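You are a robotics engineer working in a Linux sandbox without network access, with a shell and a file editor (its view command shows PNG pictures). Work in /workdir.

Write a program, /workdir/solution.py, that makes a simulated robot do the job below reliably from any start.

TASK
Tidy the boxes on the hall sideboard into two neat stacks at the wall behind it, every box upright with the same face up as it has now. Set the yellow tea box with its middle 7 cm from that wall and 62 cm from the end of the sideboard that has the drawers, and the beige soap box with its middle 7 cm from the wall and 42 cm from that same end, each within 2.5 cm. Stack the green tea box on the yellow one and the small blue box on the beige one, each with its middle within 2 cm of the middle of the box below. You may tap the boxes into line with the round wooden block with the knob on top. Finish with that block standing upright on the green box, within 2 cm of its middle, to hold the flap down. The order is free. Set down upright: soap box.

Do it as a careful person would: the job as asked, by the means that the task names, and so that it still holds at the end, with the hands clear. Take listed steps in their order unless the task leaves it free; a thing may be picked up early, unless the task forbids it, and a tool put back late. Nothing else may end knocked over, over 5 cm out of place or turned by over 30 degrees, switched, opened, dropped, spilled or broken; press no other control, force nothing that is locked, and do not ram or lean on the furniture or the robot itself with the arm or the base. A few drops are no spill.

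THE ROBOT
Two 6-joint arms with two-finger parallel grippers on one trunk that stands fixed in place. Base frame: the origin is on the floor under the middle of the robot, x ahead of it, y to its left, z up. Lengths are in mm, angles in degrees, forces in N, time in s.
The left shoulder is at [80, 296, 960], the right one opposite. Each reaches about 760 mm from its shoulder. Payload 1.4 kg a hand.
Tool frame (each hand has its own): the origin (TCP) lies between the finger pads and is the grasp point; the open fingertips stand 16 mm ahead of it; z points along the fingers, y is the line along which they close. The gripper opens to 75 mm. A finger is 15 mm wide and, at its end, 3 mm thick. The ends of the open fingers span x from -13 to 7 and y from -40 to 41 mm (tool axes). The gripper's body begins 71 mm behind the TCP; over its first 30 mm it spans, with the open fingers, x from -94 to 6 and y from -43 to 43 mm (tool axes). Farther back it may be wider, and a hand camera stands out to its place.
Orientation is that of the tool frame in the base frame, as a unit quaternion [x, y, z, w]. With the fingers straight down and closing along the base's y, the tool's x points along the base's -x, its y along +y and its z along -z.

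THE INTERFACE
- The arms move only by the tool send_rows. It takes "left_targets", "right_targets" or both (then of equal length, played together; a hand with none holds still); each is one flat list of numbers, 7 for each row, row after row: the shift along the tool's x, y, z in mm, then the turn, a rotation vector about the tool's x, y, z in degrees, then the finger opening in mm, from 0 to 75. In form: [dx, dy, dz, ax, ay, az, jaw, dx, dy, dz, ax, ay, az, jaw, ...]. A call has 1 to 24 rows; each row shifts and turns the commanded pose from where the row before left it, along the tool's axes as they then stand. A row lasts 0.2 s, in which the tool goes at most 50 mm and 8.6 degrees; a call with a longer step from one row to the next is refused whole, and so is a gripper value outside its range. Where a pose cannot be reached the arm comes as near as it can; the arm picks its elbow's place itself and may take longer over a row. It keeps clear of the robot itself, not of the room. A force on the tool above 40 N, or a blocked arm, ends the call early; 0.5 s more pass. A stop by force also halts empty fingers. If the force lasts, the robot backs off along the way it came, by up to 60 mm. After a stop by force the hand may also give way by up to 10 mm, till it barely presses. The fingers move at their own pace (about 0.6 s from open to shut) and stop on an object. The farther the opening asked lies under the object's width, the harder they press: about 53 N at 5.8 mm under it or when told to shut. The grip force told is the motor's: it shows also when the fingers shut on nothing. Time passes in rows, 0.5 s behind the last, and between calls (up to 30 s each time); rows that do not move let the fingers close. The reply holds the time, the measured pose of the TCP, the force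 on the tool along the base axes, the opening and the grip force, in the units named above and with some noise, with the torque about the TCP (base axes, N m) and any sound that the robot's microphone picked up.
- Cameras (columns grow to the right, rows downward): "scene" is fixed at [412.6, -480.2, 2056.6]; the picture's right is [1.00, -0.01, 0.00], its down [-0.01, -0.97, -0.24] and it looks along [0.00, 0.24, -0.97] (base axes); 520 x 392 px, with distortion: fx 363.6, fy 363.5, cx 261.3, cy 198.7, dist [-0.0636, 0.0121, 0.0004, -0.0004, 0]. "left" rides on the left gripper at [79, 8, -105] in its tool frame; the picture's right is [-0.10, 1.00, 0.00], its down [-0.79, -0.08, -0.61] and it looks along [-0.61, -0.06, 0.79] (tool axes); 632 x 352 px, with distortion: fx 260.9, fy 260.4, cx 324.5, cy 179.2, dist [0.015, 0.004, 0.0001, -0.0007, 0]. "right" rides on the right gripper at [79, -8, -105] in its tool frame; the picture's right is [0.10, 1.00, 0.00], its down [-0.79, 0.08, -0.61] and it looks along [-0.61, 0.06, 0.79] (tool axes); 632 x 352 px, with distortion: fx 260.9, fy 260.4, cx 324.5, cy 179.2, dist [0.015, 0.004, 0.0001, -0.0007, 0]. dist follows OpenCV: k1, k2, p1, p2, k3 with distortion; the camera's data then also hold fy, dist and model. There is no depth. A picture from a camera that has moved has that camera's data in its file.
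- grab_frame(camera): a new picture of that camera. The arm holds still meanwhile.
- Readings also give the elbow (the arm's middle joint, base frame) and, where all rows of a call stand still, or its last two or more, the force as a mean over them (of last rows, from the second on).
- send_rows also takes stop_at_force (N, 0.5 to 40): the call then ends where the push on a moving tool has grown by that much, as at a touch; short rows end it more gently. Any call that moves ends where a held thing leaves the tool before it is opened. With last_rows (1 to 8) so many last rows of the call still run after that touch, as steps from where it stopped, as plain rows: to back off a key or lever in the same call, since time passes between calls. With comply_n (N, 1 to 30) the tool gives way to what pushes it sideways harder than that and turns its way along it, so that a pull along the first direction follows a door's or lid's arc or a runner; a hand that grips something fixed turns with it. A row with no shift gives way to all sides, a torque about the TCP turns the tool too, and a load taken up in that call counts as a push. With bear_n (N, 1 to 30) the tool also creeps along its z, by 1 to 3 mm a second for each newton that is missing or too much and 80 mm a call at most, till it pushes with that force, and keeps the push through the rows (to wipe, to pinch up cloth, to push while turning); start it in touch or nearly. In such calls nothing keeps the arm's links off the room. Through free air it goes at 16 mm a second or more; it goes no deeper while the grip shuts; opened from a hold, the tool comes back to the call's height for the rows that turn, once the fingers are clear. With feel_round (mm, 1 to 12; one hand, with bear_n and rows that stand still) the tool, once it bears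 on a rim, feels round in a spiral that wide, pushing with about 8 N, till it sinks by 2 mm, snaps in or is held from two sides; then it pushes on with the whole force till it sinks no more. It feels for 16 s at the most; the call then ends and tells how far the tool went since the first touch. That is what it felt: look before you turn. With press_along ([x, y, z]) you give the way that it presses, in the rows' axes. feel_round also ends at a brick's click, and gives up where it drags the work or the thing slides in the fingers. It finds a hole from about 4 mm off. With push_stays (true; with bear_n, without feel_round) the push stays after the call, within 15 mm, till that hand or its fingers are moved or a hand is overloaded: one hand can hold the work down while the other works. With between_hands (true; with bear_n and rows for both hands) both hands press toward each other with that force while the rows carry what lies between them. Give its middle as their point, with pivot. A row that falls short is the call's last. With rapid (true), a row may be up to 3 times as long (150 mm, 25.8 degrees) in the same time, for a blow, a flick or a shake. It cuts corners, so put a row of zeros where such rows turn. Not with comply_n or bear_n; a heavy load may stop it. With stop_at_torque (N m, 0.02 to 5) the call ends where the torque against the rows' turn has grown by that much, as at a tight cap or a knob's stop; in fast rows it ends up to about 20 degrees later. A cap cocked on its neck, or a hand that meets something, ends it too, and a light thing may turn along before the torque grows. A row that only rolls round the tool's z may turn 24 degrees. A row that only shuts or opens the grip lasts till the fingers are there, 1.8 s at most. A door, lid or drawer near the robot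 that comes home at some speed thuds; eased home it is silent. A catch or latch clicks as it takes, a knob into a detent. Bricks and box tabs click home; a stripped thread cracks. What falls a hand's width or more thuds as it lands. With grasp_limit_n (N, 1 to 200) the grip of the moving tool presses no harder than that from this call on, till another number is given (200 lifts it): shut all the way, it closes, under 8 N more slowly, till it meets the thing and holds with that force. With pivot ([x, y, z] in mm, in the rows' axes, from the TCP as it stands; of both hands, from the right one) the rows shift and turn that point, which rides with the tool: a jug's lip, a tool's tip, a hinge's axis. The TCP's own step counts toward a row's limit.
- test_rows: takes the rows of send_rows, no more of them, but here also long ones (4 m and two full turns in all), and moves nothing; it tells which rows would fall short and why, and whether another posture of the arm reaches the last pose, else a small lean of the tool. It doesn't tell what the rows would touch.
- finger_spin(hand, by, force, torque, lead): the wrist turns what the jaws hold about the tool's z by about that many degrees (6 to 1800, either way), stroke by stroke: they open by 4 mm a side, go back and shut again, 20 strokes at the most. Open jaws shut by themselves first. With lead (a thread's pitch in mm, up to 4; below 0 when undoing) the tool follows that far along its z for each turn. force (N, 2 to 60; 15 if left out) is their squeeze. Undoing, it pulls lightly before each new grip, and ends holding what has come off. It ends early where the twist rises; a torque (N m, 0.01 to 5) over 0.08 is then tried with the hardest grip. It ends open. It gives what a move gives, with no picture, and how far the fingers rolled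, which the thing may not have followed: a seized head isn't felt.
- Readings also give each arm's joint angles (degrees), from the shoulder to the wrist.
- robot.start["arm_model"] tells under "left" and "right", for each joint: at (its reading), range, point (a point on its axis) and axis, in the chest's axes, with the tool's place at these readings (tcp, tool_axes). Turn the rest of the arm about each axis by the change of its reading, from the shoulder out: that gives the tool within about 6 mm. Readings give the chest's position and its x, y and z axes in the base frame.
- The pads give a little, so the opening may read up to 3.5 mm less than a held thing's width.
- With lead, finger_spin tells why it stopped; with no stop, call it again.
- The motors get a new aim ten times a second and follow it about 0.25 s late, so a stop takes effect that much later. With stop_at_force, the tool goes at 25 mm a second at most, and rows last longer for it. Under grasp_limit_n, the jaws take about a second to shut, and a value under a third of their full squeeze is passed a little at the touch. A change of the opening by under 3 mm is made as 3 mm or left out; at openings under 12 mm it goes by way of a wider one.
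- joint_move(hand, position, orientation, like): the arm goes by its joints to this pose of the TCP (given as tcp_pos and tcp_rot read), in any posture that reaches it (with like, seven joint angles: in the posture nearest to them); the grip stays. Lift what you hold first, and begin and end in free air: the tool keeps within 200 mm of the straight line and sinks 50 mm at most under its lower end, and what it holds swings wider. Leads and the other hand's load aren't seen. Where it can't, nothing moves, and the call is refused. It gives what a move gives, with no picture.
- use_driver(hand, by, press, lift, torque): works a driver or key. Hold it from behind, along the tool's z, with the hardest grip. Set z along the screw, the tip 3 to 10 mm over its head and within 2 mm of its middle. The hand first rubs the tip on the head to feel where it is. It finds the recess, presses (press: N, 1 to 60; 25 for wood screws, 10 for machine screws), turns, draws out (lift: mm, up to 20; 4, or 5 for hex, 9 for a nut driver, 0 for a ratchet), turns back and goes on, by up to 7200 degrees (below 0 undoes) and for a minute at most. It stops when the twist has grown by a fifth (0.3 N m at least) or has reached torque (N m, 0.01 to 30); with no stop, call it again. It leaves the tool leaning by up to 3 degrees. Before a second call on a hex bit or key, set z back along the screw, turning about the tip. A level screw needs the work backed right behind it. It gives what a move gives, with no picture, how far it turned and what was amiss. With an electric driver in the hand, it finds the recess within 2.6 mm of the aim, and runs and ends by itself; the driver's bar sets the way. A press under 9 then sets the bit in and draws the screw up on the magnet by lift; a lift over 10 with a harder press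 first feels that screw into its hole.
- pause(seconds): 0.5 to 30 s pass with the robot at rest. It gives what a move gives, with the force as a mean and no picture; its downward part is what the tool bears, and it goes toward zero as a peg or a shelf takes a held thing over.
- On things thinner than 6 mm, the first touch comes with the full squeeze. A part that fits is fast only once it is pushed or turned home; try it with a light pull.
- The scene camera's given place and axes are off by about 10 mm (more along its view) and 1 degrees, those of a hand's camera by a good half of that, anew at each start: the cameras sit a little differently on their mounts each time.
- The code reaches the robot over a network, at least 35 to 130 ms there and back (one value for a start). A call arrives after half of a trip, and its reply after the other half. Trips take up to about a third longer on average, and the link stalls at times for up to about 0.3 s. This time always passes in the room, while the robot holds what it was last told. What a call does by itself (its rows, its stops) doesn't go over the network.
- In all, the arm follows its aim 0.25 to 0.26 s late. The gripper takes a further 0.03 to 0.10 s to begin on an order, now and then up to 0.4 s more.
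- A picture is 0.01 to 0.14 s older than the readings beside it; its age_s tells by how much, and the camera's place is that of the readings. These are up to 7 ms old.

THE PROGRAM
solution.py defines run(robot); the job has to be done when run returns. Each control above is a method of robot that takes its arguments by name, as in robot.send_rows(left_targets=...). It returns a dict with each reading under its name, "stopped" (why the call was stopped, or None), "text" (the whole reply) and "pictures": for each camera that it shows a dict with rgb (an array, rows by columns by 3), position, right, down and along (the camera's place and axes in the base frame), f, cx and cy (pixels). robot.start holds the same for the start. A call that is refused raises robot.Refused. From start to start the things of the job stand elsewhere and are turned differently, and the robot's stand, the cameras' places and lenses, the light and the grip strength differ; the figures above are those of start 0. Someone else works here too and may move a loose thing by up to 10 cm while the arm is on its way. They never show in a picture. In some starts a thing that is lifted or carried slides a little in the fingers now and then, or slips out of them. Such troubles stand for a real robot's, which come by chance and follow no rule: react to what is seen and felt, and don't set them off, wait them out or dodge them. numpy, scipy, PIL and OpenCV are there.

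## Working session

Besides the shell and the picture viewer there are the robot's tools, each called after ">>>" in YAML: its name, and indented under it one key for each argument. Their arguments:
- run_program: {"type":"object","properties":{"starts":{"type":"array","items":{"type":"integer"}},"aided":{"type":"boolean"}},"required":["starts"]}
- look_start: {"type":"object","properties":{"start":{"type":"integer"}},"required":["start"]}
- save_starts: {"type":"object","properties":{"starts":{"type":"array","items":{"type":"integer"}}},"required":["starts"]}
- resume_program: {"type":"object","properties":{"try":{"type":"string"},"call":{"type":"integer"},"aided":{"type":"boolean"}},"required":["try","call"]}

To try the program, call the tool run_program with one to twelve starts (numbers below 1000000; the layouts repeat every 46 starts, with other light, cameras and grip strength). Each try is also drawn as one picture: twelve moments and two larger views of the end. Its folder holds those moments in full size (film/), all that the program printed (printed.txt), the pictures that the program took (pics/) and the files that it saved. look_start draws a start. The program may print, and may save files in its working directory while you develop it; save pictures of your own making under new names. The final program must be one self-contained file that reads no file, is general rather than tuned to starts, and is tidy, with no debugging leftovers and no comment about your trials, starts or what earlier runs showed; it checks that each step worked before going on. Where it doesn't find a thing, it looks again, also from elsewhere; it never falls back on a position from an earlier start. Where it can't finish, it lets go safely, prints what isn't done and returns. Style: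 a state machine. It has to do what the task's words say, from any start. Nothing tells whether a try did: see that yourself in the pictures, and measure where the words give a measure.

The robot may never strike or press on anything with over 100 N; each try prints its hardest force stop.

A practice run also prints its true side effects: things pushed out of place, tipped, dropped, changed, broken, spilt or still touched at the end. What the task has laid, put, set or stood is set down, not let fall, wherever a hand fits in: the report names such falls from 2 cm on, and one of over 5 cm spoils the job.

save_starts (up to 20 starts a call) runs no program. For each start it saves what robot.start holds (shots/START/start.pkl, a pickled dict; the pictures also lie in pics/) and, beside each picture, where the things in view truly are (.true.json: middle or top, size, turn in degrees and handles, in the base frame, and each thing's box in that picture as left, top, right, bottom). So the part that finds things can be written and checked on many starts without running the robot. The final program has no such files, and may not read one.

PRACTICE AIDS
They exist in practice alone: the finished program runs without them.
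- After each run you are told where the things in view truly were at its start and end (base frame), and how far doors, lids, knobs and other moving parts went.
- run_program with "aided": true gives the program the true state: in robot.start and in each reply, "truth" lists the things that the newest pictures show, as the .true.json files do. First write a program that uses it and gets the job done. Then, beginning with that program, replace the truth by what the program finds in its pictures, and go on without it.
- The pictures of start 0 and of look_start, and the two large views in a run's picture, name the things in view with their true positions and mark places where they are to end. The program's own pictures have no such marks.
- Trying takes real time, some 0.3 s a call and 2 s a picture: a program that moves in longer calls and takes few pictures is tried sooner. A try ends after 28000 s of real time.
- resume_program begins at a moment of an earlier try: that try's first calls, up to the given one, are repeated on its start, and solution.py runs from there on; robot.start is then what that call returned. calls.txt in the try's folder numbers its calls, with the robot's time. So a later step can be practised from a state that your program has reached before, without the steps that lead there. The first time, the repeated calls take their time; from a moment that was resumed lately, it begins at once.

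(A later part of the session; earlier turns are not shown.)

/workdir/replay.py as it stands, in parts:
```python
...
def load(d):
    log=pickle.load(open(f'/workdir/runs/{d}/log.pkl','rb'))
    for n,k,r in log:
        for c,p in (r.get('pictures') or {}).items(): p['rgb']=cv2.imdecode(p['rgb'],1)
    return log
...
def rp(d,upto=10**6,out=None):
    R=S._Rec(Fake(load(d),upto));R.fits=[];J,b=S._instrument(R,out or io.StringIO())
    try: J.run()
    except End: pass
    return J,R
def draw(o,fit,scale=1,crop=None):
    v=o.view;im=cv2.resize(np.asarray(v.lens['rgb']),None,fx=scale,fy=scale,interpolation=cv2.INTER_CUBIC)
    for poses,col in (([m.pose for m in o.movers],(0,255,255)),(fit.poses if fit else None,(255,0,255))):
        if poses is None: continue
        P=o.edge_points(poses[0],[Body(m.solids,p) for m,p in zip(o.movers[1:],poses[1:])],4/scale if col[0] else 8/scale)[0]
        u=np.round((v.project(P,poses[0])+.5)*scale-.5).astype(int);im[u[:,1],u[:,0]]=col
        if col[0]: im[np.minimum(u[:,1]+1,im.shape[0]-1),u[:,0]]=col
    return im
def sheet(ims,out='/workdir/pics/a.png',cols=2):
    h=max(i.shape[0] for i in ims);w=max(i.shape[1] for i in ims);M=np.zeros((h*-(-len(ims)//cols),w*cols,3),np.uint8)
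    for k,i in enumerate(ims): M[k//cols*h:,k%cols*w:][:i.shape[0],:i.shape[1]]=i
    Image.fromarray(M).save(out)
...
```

>>> run_program:
  starts: [24,7]
  aided: true

```text
start 24: the program ran to its end; ended at 665 s after 326 calls; force stops 0; side effects: grater pusher tipped; grater pusher was dropped, not set down; picture: runs/011_start24/film.png
truly, at the start (base frame, mm): camomile box middle [509.0, -263.0, 926.0], turned -180.0 degrees; hall sideboard top [580.0, -100.0, 890.0], turned -180.0 degrees; mint tea box middle [505.0, -173.0, 926.0], turned -180.0 degrees; laundry soap bar middle [432.0, 87.0, 920.0], turned -90.0 degrees; dye box middle [503.0, 142.0, 940.0], turned -90.0 degrees; grater pusher middle [566.0, -55.0, 941.0], turned -159.0 degrees; hall bulb drawer middle [515.0, 200.0, 731.0], slid to 0.0 (shut 0.0, open 210.0); moth paper box middle [473.0, -359.0, 560.0], turned -92.0 degrees; moth paper box middle [532.0, -354.0, 560.0], turned -91.0 degrees; hall cupboard left door middle [406.0, -202.0, 482.0], turned to 0.0 degrees (shut 0.0, open 105.0)
truly, at the end (base frame, mm): camomile box middle [734.0, -160.0, 926.0], turned -175.0 degrees; hall sideboard top [580.0, -100.0, 890.0], turned -180.0 degrees; mint tea box middle [733.0, -162.0, 998.0], turned -176.0 degrees; laundry soap bar middle [728.0, 41.0, 920.0], turned 0.0 degrees; dye box middle [727.0, 39.0, 1000.0], turned -1.0 degrees; grater pusher middle [590.0, -190.0, 919.0], turned -111.0 degrees; hall bulb drawer middle [515.0, 200.0, 731.0], slid to 0.0 (shut 0.0, open 210.0)
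truly, parts that move: hall bulb drawer slides from 0 (shut) to 210 (open) mm: 0 at the start, 0 to 0 on the way, 0 at the end; hall cupboard left door turns from 0 (shut) to 105 (open) degrees: 0 at the start, 0 to 0 on the way, 0 at the end
Not done, these are not in place: wooden block
blue* SLID@33[-0.7 13.7  2. ] soap blue gree* yell SLID@134[-0.3  7.1 -1.2] gree bloc* SLID@181? SLID@184? bloc @207:stopped in row 18 (right hand): the held thing left the tool; the commanded pose is now the measured one  (recover>UNFOLD@209) bloc* (approach>WITHDRAW@217) bloc* (approach>WITHDRAW@223) bloc* (approach>WITHDRAW@229) bloc* (approach>WITHDRAW@235) bloc* (approach>WITHDRAW@241) bloc* (approach>WITHDRAW@247) bloc* (approach>WITHDRAW@253) bloc* (approach>WITHDRAW@259) bloc* (approach>WITHDRAW@265) bloc* (approach>WITHDRAW@271) bloc* (approach>WITHDRAW@277) bloc* (approach>WITHDRAW@283) bloc* (approach>WITHDRAW@289) bloc* (approach>WITHDRAW@295) bloc* (approach>WITHDRAW@301) bloc* (approach>WITHDRAW@307) bloc* (approach>WITHDRAW@313) bloc* (approach>WITHDRAW@319) (give_up>DONE@326) t=665.0

start 7: the program ran to its end; ended at 301 s after 144 calls; force stops 0; side effects: none; picture: runs/011_start7/film.png
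truly, at the start (base frame, mm): camomile box middle [482.0, -200.0, 926.0], turned -180.0 degrees; hall sideboard top [530.0, 0.0, 890.0], turned -180.0 degrees; mint tea box middle [475.0, 25.0, 926.0], turned -180.0 degrees; laundry soap bar middle [527.0, 185.0, 920.0], turned -90.0 degrees; dye box middle [480.0, 256.0, 940.0], turned -90.0 degrees; grater pusher middle [365.0, -63.0, 941.0], turned -176.0 degrees; hall bulb drawer middle [465.0, 300.0, 731.0], slid to 0.0 (shut 0.0, open 210.0); moth paper box middle [423.0, -259.0, 560.0], turned -92.0 degrees; moth paper box middle [482.0, -254.0, 560.0], turned -91.0 degrees; hall linen drawer middle [465.0, 300.0, 498.0], slid to 0.0 (shut 0.0, open 210.0); hall cupboard left door middle [356.0, -102.0, 482.0], turned to 0.0 degrees (shut 0.0, open 105.0); hall cupboard right door middle [356.0, -402.0, 482.0], turned to 0.0 degrees (shut 0.0, open 105.0)
truly, at the end (base frame, mm): camomile box middle [669.0, -61.0, 926.0], turned -178.0 degrees; hall sideboard top [530.0, 0.0, 890.0], turned -180.0 degrees; mint tea box middle [668.0, -62.0, 998.0], turned -178.0 degrees; laundry soap bar middle [527.0, 185.0, 920.0], turned -90.0 degrees; dye box middle [481.0, 255.0, 940.0], turned -76.0 degrees; grater pusher middle [668.0, -63.0, 1085.0], turned -177.0 degrees; hall bulb drawer middle [465.0, 300.0, 731.0], slid to 0.0 (shut 0.0, open 210.0)
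truly, parts that move: hall bulb drawer slides from 0 (shut) to 210 (open) mm: 0 at the start, 0 to 0 on the way, 0 at the end; hall linen drawer slides from 0 (shut) to 210 (open) mm: 0 at the start, 0 to 0 on the way, 0 at the end; hall cupboard left door turns from 0 (shut) to 105 (open) degrees: 0 at the start, 0 to 0 on the way, 0 at the end; hall cupboard right door turns from 0 (shut) to 105 (open) degrees: 0 at the start, 0 to 0 on the way, 0 at the end
Not done, these are not in place: beige soap box, small blue box
blue* (carry>LOWER@35) (lower>RELEASE@36) yell bloc* gree bloc (choose>GIVE_UP@140) (give_up>DONE@144) t=300.7
```

```bash
cd /workdir && grep -v chk runs/011_start24/out.txt | awk -F'[][ ]+' '$2>=170 && $2<=217' | cut -c1-190; echo; grep -v chk runs/011_start7/out.txt | awk -F'[][ ]+' '$2>=20 && $2<=42' | cut -c1-190; grep fingers runs/011*/out.txt
```

```text
[170 284.5] WITHDRAW -> SURVEY 
[171 284.5] SURVEY -> CHOOSE soap e[1.4 3.1 0. ] y-0 tilt 0/0 | blue e[0.5 2.1 0. ] y1 tilt 0/0 | yell e[-0.7 -0.1  0. ] y-1 tilt 0/0 | gree e[-0.6  1.2  0. ] y-0 tilt 0/0 | bloc e[-0.7  1. 
[171 284.5] CHOOSE -> APPROACH bloc:r p42 b0 h86 s0 [557.9 -75.4 890. ]>[ 471.6 -101.4  890. ] z18 c8
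[172 297.8]    go r 14 [ 517.1  -96.9 1016.9] err [-1.2 -1.   0.9] F [-0.9, -0.5, -0.3] w 68.8 0.2
[174 297.8]    loc r sc0.72 n417 soap0.53 blue0.89 yell0.92 gree0.91 bloc0.44 e[-0.7  1.  -0. ] y-0 tilt 0/0
[175 300.3]    go r 5 [ 524.7  -92.1 1008.9] err [-1.6 -0.4  0.8] F [-3.7, -1.7, -1.2] w 68.8 0.2
[176 300.3]    loc r sc0.75 n442 soap0.59 blue0.87 yell0.96 gree0.93 bloc0.41 e[-0.7  1.  -0. ] y-0 tilt 0/0
[176 300.3] APPROACH -> GRASP 
[177 302.9]    go r 8 [557.6 -75.4 976.6] err [-0.4 -0.   0.6] F [-5.2, -1.5, -2.0] w 68.8 0.1
[178 302.9]    loc r sc0.68 n515 soap0.52 blue0.82 yell0.86 gree0.82 bloc0.40 e[-0.7  1.  -0. ] y-0 tilt 0/0
[179 306.2]    go r 2 [559.  -76.3 977.2] err [-0.5  0.3  0.8] F [0.8, 0.6, 0.8] w 32.4 25.1
[179 306.2] GRASP -> LIFT 
[180 307.9]    go r 6 [559.9 -76.2 997.4] err [1.1 0.2 2.4] F [-4.1, -2.6, -4.1] w 32.4 25.2
[180 307.9] LIFT -> CARRY 
[181 307.9]    held sc0.39 n177 None
[181 307.9]    loc r sc0.86 n281 blue0.88 yell0.89 gree0.75 e[0.  0.9 0.4] y0 tilt 0/1
[183 312.0]    go r 14 [ 471.2 -102.6  988.7] err [-0.5 -1.2 -5.4] F [-2.1, -0.9, -3.3] w 32.4 25.7
[183 312.0] CARRY -> CARRY False [ 471.6 -101.4  890. ] grip[ 0.3  0.  86.2] p42
[184 312.0]    held sc0.37 n173 None
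[184 312.0]    loc r sc0.93 n200 yell0.91 gree0.94 e[ 0.8  0.1 -0.1] y0 tilt 1/1
[185 312.0] CARRY -> SET_DOWN False [ 471.6 -101.4  890. ] grip[ 0.3  0.  86.2] p42
[186 314.2]    go r 4 [ 471.1 -101.8  991.1] err [-0.5 -0.4 -3. ] F [-6.7, -3.6, -4.1] w 32.4 25.3
[187 315.8]    go r 5 [ 472.3 -101.1  979.8] err [ 0.6  0.2 -0.2] F [1.4, 0.6, 0.1] w 32.4 25.3
[188 317.3]    go r 5 [ 473.2 -100.7  976. ] err [1.3 0.6 1.9] F [-0.9, 0.2, -0.7] w 32.4 25.3
[188 317.3] SET_DOWN -> RELEASE 
[189 318.5]    go r 2 [ 473.2 -100.7  976. ] err [1.3 0.6 1.9] F [-1.0, -0.7, -0.5] w 68.4 0.0
[190 320.9]    go r 9 [ 434.5 -122.8 1013. ] err [-0.2  0.3 -3.4] F [1.3, 1.0, 1.0] w 68.4 0.1
[191 320.9]    loc r sc0.80 n544 soap0.55 blue0.88 yell0.86 gree0.93 bloc0.45 e[2.4 2.4 0. ] y0 tilt 0/0
[191 320.9] RELEASE -> WITHDRAW 
[192 324.2]    go r 11 [ 264.9 -318.2 1068. ] err [ 0.2  0.9 -1.4] F [-0.1, -0.9, 2.4] w 68.4 0.0
[193 325.0] WITHDRAW -> SURVEY 
[194 325.0] SURVEY -> CHOOSE soap e[2.  2.7 0. ] y-0 tilt 0/0 | blue e[0.4 2.  0. ] y1 tilt 0/0 | yell e[6.2 2.2 0. ] y1 tilt 0/0 | gree e[-0.1  1.1  0. ] y-0 tilt 0/0 | bloc e[-1.1  0.8  0.
[194 325.0] CHOOSE -> APPROACH bloc:r p9 b0 h86 s0 [ 470.5 -101.6  890. ]>[ 714.5 -182.3 1034. ] z18 c9
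[195 338.7]    go r 13 [ 410.4 -104.   984.2] err [-0.9 -0.9 -1.2] F [-0.4, -0.9, -0.7] w 68.4 0.1
[197 338.7]    loc r sc0.79 n358 soap0.81 blue0.86 yell0.77 gree0.71 bloc0.73 e[-2.5  2.8  0. ] y0 tilt 0/0
[198 341.2]    go r 5 [ 421.1 -100.4  985.2] err [-0.6  0.3  1.7] F [1.7, 2.1, 0.8] w 68.4 0.1
[199 341.2]    loc r sc0.76 n367 soap0.82 blue0.86 yell0.75 gree0.72 bloc0.64 e[-2.5  2.6  0. ] y0 tilt 0/0
[200 343.0]    go r 4 [ 420.9 -100.5  984.5] err [-0.9  0.4  1. ] F [-0.4, 0.0, 1.3] w 68.4 0.1
[200 343.0] APPROACH -> GRASP 
[201 345.2]    go r 8 [468.  -99.1 975. ] err [-1.1  0.7 -1. ] F [0.7, 0.3, -0.3] w 68.4 0.0
[202 345.2]    loc r sc0.72 n362 soap0.84 blue0.84 yell0.89 gree0.80 bloc0.53 e[-2.   2.9  0. ] y0 tilt 0/0
[203 348.4]    go r 2 [468.3 -99.7 975. ] err [-1.   0.6 -1.1] F [0.4, 0.3, 0.4] w 32.8 25.6
[203 348.4] GRASP -> LIFT 
[204 350.1]    go r 6 [468.8 -99.9 992.1] err [ 0.6 -0.1 -0.8] F [0.3, 0.2, -2.0] w 32.8 25.3
[204 350.1] LIFT -> CARRY 
[205 350.1]    held sc0.58 n161 [ 1.9  0.1  0.3 -0.1  1.5 -0.1]
[205 350.1]    loc r sc0.90 n126 soap0.83 blue0.83 yell0.86 gree0.89 e[-1.8  2.6  0.3] y-0 tilt 1/0
[208 357.2]    go r 2 [ 548.9 -180.1 1082.2] err [-0.2  0.2  0.1] F [0.3, 1.2, -0.3] w 74.5 0.1
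[209 360.0]    go r 11 [ 482.7 -199.7 1140.7] err [ 0.4 -0.2 -1.8] F [-1.5, 1.5, -1.7] w 74.5 0.0
[209 360.0] RECOVER -> UNFOLD 
[210 361.4]    go l 4 [ 265.7  280.3 1067.3] err [-0.3 -0.   1.3] F [0.3, -0.4, 2.1] w 58.3 0.0
[212 365.1]    go r 11 [ 263.6 -319.2 1069. ] err [-1.  -0.8 -0.3] F [-0.4, 2.2, -3.8] w 74.5 0.0
[213 365.9] UNFOLD -> SURVEY 
[214 365.9] SURVEY -> CHOOSE soap e[1.3 3.4 0. ] y0 tilt 0/0 | blue e[0.5 2.1 0. ] y1 tilt 0/0 | yell e[0.7 0.9 0. ] y-2 tilt 0/0 | gree e[-0.5  1.   0. ] y-1 tilt 0/0 | bloc e[-20.8  11.6  
[214 365.9] CHOOSE -> APPROACH bloc:r p48 b0 h86 s-0 [ 561.9 -199.8  890. ]>[ 446.6 -221.4  890. ] z18 c8
[215 377.9]    go r 12 [ 522.9 -213.5 1022.8] err [-0.2 -3.3  2.2] F [2.3, 0.0, 2.1] w 67.7 0.0
[217 377.9]    loc r sc0.58 n418 soap0.62 blue0.83 yell0.72 gree0.75 bloc0.16 e[-20.8  11.6  22. ] y-0 tilt 0/90
[217 377.9] APPROACH -> WITHDRAW 

[ 20  35.1]    go r 8 [ 263.5 -311.6 1093.8] err [-1.1  0.  -0.3] F [0.7, -1.2, 3.7] w 75.0 0.0
[ 21  36.0] CALIBRATE -> SURVEY 
[ 22  36.0] SURVEY -> CHOOSE soap e[1.3 1.3 0. ] y-0 tilt 0/0 | blue e[1.3 2.3 0. ] y-0 tilt 0/0 | yell e[1.2 0.2 0. ] y-0 tilt 0/0 | gree e[0.8 1.1 0. ] y-0 tilt 0/0 | bloc e[-0.2  1.8  0. 
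[ 22  36.0] CHOOSE -> APPROACH blue:l p54 b18 h62 s12 [479.8 248.9 890. ]>[581.5 340.6 890. ] z18 c12
[ 23  43.8]    go l 17 [466.3 321.1 974.4] err [-2.1 -0.4  0.1] F [-3.1, -1.4, -1.7] w 57.9 0.0
[ 25  43.8]    loc l sc0.86 n279 soap0.72 blue0.89 e[-2.5  3.   0. ] y0 tilt 0/0
[ 26  47.1]    go l 5 [466.  311.8 966.4] err [-0.5  0.7 -3.3] F [2.4, -0.2, 0.0] w 57.9 0.1
[ 27  47.1]    loc l sc0.89 n238 soap0.80 blue0.88 e[-3.4  2.2  0. ] y-0 tilt 0/0
[ 27  47.1] APPROACH -> GRASP 
[ 28  49.8]    go l 8 [474.1 265.8 950.3] err [-1.1 -1.  -1.7] F [-1.5, 0.2, -1.1] w 57.9 0.1
[ 29  49.8]    loc l sc0.88 n251 soap0.57 blue0.95 e[-2.3  2.9  0. ] y2 tilt 0/0
[ 30  52.0]    go l 5 [474.  267.5 947.8] err [-1.6  0.  -4.1] F [-1.5, -1.0, -2.2] w 57.9 0.0
[ 31  53.4]    go l 4 [476.7 268.5 952.6] err [1.1 1.  0.5] F [3.4, -0.1, 1.7] w 57.9 0.0
[ 32  56.7]    go l 2 [476.3 267.7 953.6] err [0.7 0.2 1.5] F [2.1, 1.6, 0.9] w 25.2 14.5
[ 32  56.7] GRASP -> LIFT 
[ 33  58.5]    go l 6 [476.2 268.1 970.9] err [-0.1  0.5 -0.7] F [4.5, 1.4, 1.5] w 25.2 14.1
[ 33  58.5] LIFT -> CARRY 
[ 34  58.5]    held sc0.87 n68 [ 0.   0.2  0.6 -0.   2.7  0.5]
[ 34  58.5]    loc l sc0.86 n178 soap0.79 bloc0.69 e[-3.3  4.8 -0.3] y-1 tilt 3/0
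[ 35  58.5] CARRY -> LOWER False [581.5 340.6 890. ] grip[-18.3   0.2  63.2] p57
[ 36  63.6]    go l 6 [474.  267.6 952.7] err [-1.4 -0.6 -1. ] F [3.3, 1.3, 1.8] w 25.2 13.8
[ 36  63.6] LOWER -> RELEASE 
[ 37  64.8]    go l 2 [474.  267.9 952.8] err [-1.4 -0.3 -0.9] F [1.5, -0.4, 1.1] w 58.2 0.1
[ 38  67.2]    go l 8 [462.6 321.7 977.3] err [ 0.1 -0.7  2.1] F [-1.2, 0.0, -0.1] w 58.2 0.1
[ 39  67.2]    loc l sc0.87 n288 soap0.69 blue0.94 yell0.69 gree0.70 e[-2.5  2.2  0. ] y-1 tilt 0/0
[ 39  67.2] RELEASE -> WITHDRAW 
[ 40  71.7]    go l 17 [ 267.2  293.8 1082. ] err [-0.5  0.6 -1.6] F [0.7, 1.0, 0.2] w 58.2 0.1
[ 41  72.6] WITHDRAW -> SURVEY 
[ 42  72.6] SURVEY -> CHOOSE soap e[1.3 1.3 0. ] y-0 tilt 0/0 | blue e[1.2 1.8 0. ] y1 tilt 0/0 | yell e[1.2 0.2 0. ] y-0 tilt 0/0 | gree e[0.9 1.2 0. ] y-0 tilt 0/0 | bloc e[-0.3  2.   0. ]
[ 42  72.6] CHOOSE -> APPROACH yell:r p27 b14 h56 s-0 [ 481.7 -209.2  890. ]>[666.5 -69.4 890. ] z18 c6
runs/011_start24/out.txt:[  8  12.8]    fingers True [-0.8  1.9 -1.1 -0.  -0.1 -0.3]
runs/011_start24/out.txt:[ 15  24.7]    fingers True [ 9.  -0.7 -9.9 -0.1  0.2 -0. ]
runs/011_start7/out.txt:[  8  13.6]    fingers True [ 6.7  4.  -1.7 -0.4  0.5 -0. ]
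runs/011_start7/out.txt:[ 15  25.7]    fingers True [-0.5 -1.3  3.3  0.1  0.1  0.1]
```

View /workdir/runs/011_start24/film.png

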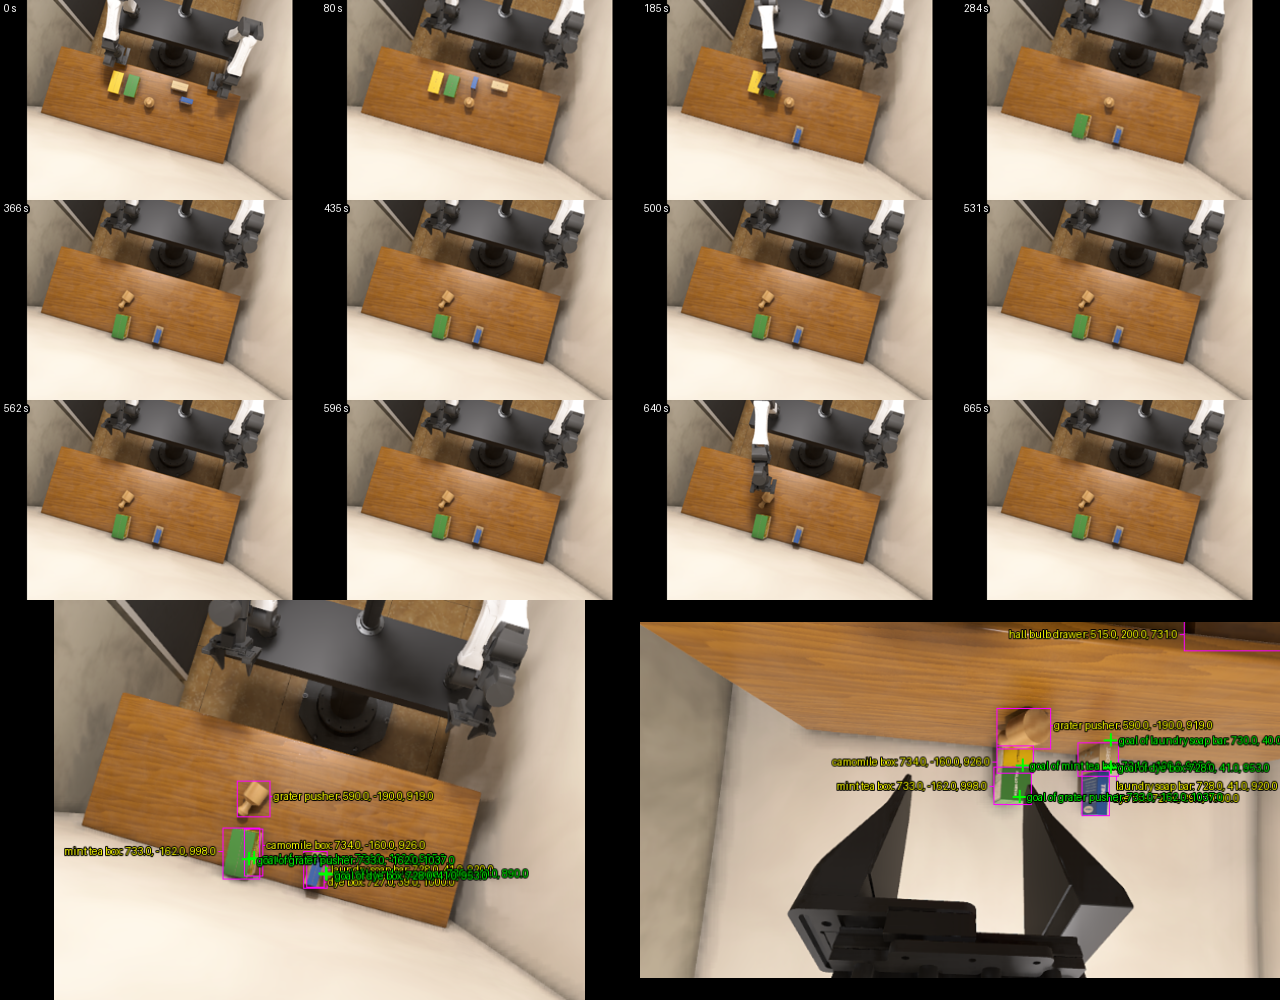

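```bash
cd /workdir && grep -v chk runs/011_start24/out.txt | awk -F'[][ ]+' '$2>=31 && $2<=37 || $2>=128 && $2<=137' | cut -c1-170; python - <<'E'
from replay import *
log=load('011_start24')
print(log[207][2]['text'][:420]);print([t for t in log[207][2].get('truth',[]) if 'grat' in t['name']])
J,R=rp('011_start24',206)
ims=[]
for c,tag in ((199,'loc'),(205,'held'),(176,'loc'),(181,'held')):
    F=[f for f in R.fits if f[0]==c and f[1]==tag][0]
    im=draw(*F[2:],scale=2);ims.append(im[100:600,330:960] if tag=='held' else im[40:540,330:960])
sheet(ims)
E
```

```text
[ 31  52.9]    go l 2 [494.  131.8 952. ] err [-0.3 -0.3  0. ] F [0.3, 0.4, 0.7] w 25.6 9.1
[ 31  52.9] GRASP -> LIFT 
[ 32  54.7]    go l 6 [493.3 132.1 969.6] err [-0.7  0.3 -0.4] F [-2.7, 0.2, -1.2] w 25.6 9.8
[ 32  54.7] LIFT -> CARRY 
[ 33  54.7]    held sc0.84 n81 [-0.7  0.1 13.7  0.   2.  -0.2]
[ 33  54.7]    loc l sc0.77 n310 soap0.74 bloc0.60 e[-0.9  3.   1.4] y-0 tilt 2/0
[ 36  66.1]    go l 45 [440.2 -70.5 986.7] err [-0.   0.8  0. ] F [-1.0, 2.6, -0.7] w 25.6 9.4
[ 36  66.1] CARRY -> CARRY False [450.6 -71.4 890. ] grip[-10.4   0.1  78.7] p38
[ 37  66.1]    held sc0.86 n80 [-0.7  0.1  4.3 -0.1  0.5 -0.2]
[ 37  66.1]    loc l sc0.84 n327 soap0.80 yell0.76 gree0.93 e[1.3 2.2 7.3] y0 tilt 0/2
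[128 215.3]    loc r sc0.87 n347 soap0.88 blue0.85 yell0.95 bloc0.71 e[-1.3  2.1  0. ] y0 tilt 0/0
[129 217.9]    go r 2 [ 488.  -282.   939.4] err [-0.2  0.1  0.7] F [0.7, -0.1, -0.5] w 60.5 12.5
[129 217.9] GRASP -> LIFT 
[130 219.7]    go r 6 [ 486.3 -282.5  954.6] err [-1.7 -0.5 -2.9] F [-1.1, 0.0, -1.0] w 60.5 12.3
[130 219.7] LIFT -> CARRY 
[131 219.7]    held sc0.89 n128 [-0.8  0.3 -1.2 -0.2  1.6  1.3]
[131 219.7]    loc r sc0.79 n200 soap0.87 blue0.87 bloc0.63 e[0.2 1.6 2.3] y-1 tilt 1/1
[133 225.5]    go r 21 [ 706.1 -181.2  959.6] err [ 0.5 -0.2  4.3] F [0.7, 0.2, 0.4] w 60.5 12.1
[133 225.5] CARRY -> CARRY True [ 718.6 -181.4  890. ] grip[-13.1   0.3  47.4] p32
[134 225.5]    held sc0.80 n134 [-0.3  0.5  7.1  0.4 -1.2  0.6]
[134 225.5]    loc r sc0.88 n121 soap0.82 blue0.85 e[ 0.8  2.3 -0. ] y-2 tilt 1/2
[135 225.5] CARRY -> SET_DOWN True [ 718.6 -181.4  890. ] grip[-13.5   0.8  54.4] p31
[136 228.4]    go r 5 [ 708.2 -181.   946.3] err [ 3.1 -0.4 -2. ] F [9.4, 3.1, 1.9] w 60.5 12.4
[137 230.0]    go r 5 [ 707.3 -181.   946. ] err [ 2.1 -0.4  3.8] F [0.1, 0.5, -0.6] w 60.5 12.0
[137 230.0] SET_DOWN -> RELEASE 
clock: 355.7
left_tcp_pos: [275.0, 300.5, 1075.2]
left_tcp_rot: [-0.001, 0.907, 0.002, 0.421]
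left_contact_force: [0.0, 0.5, 0.9]
left_torque: [0.01, -0.04, 0.03]
left_grip_width: 58.3
left_grip_force: 0.1
left_joint angles: [0.1, -44.4, 0.0, 121.0, 53.6, 90.3, 0.1]
left_elbow: [-104.9, 299.9, 1149.0]
right_tcp_pos: [556.5, -159.0, 1094.4]
right_tcp_rot: [-0.093, 0.739, 0.094, 0.66]
right_contact_force: [-1.1, 0.1, 0
[{'name': 'grater pusher', 'centre': [591.0, -188.0, 919.0], 'size': [58.0, 58.0, 102.0], 'yaw': -111.0, 'tilt': 90, 'foot_top_z': [889.0, 949.0], 'handles': [[618.0, -199.0, 919.0]]}]
```

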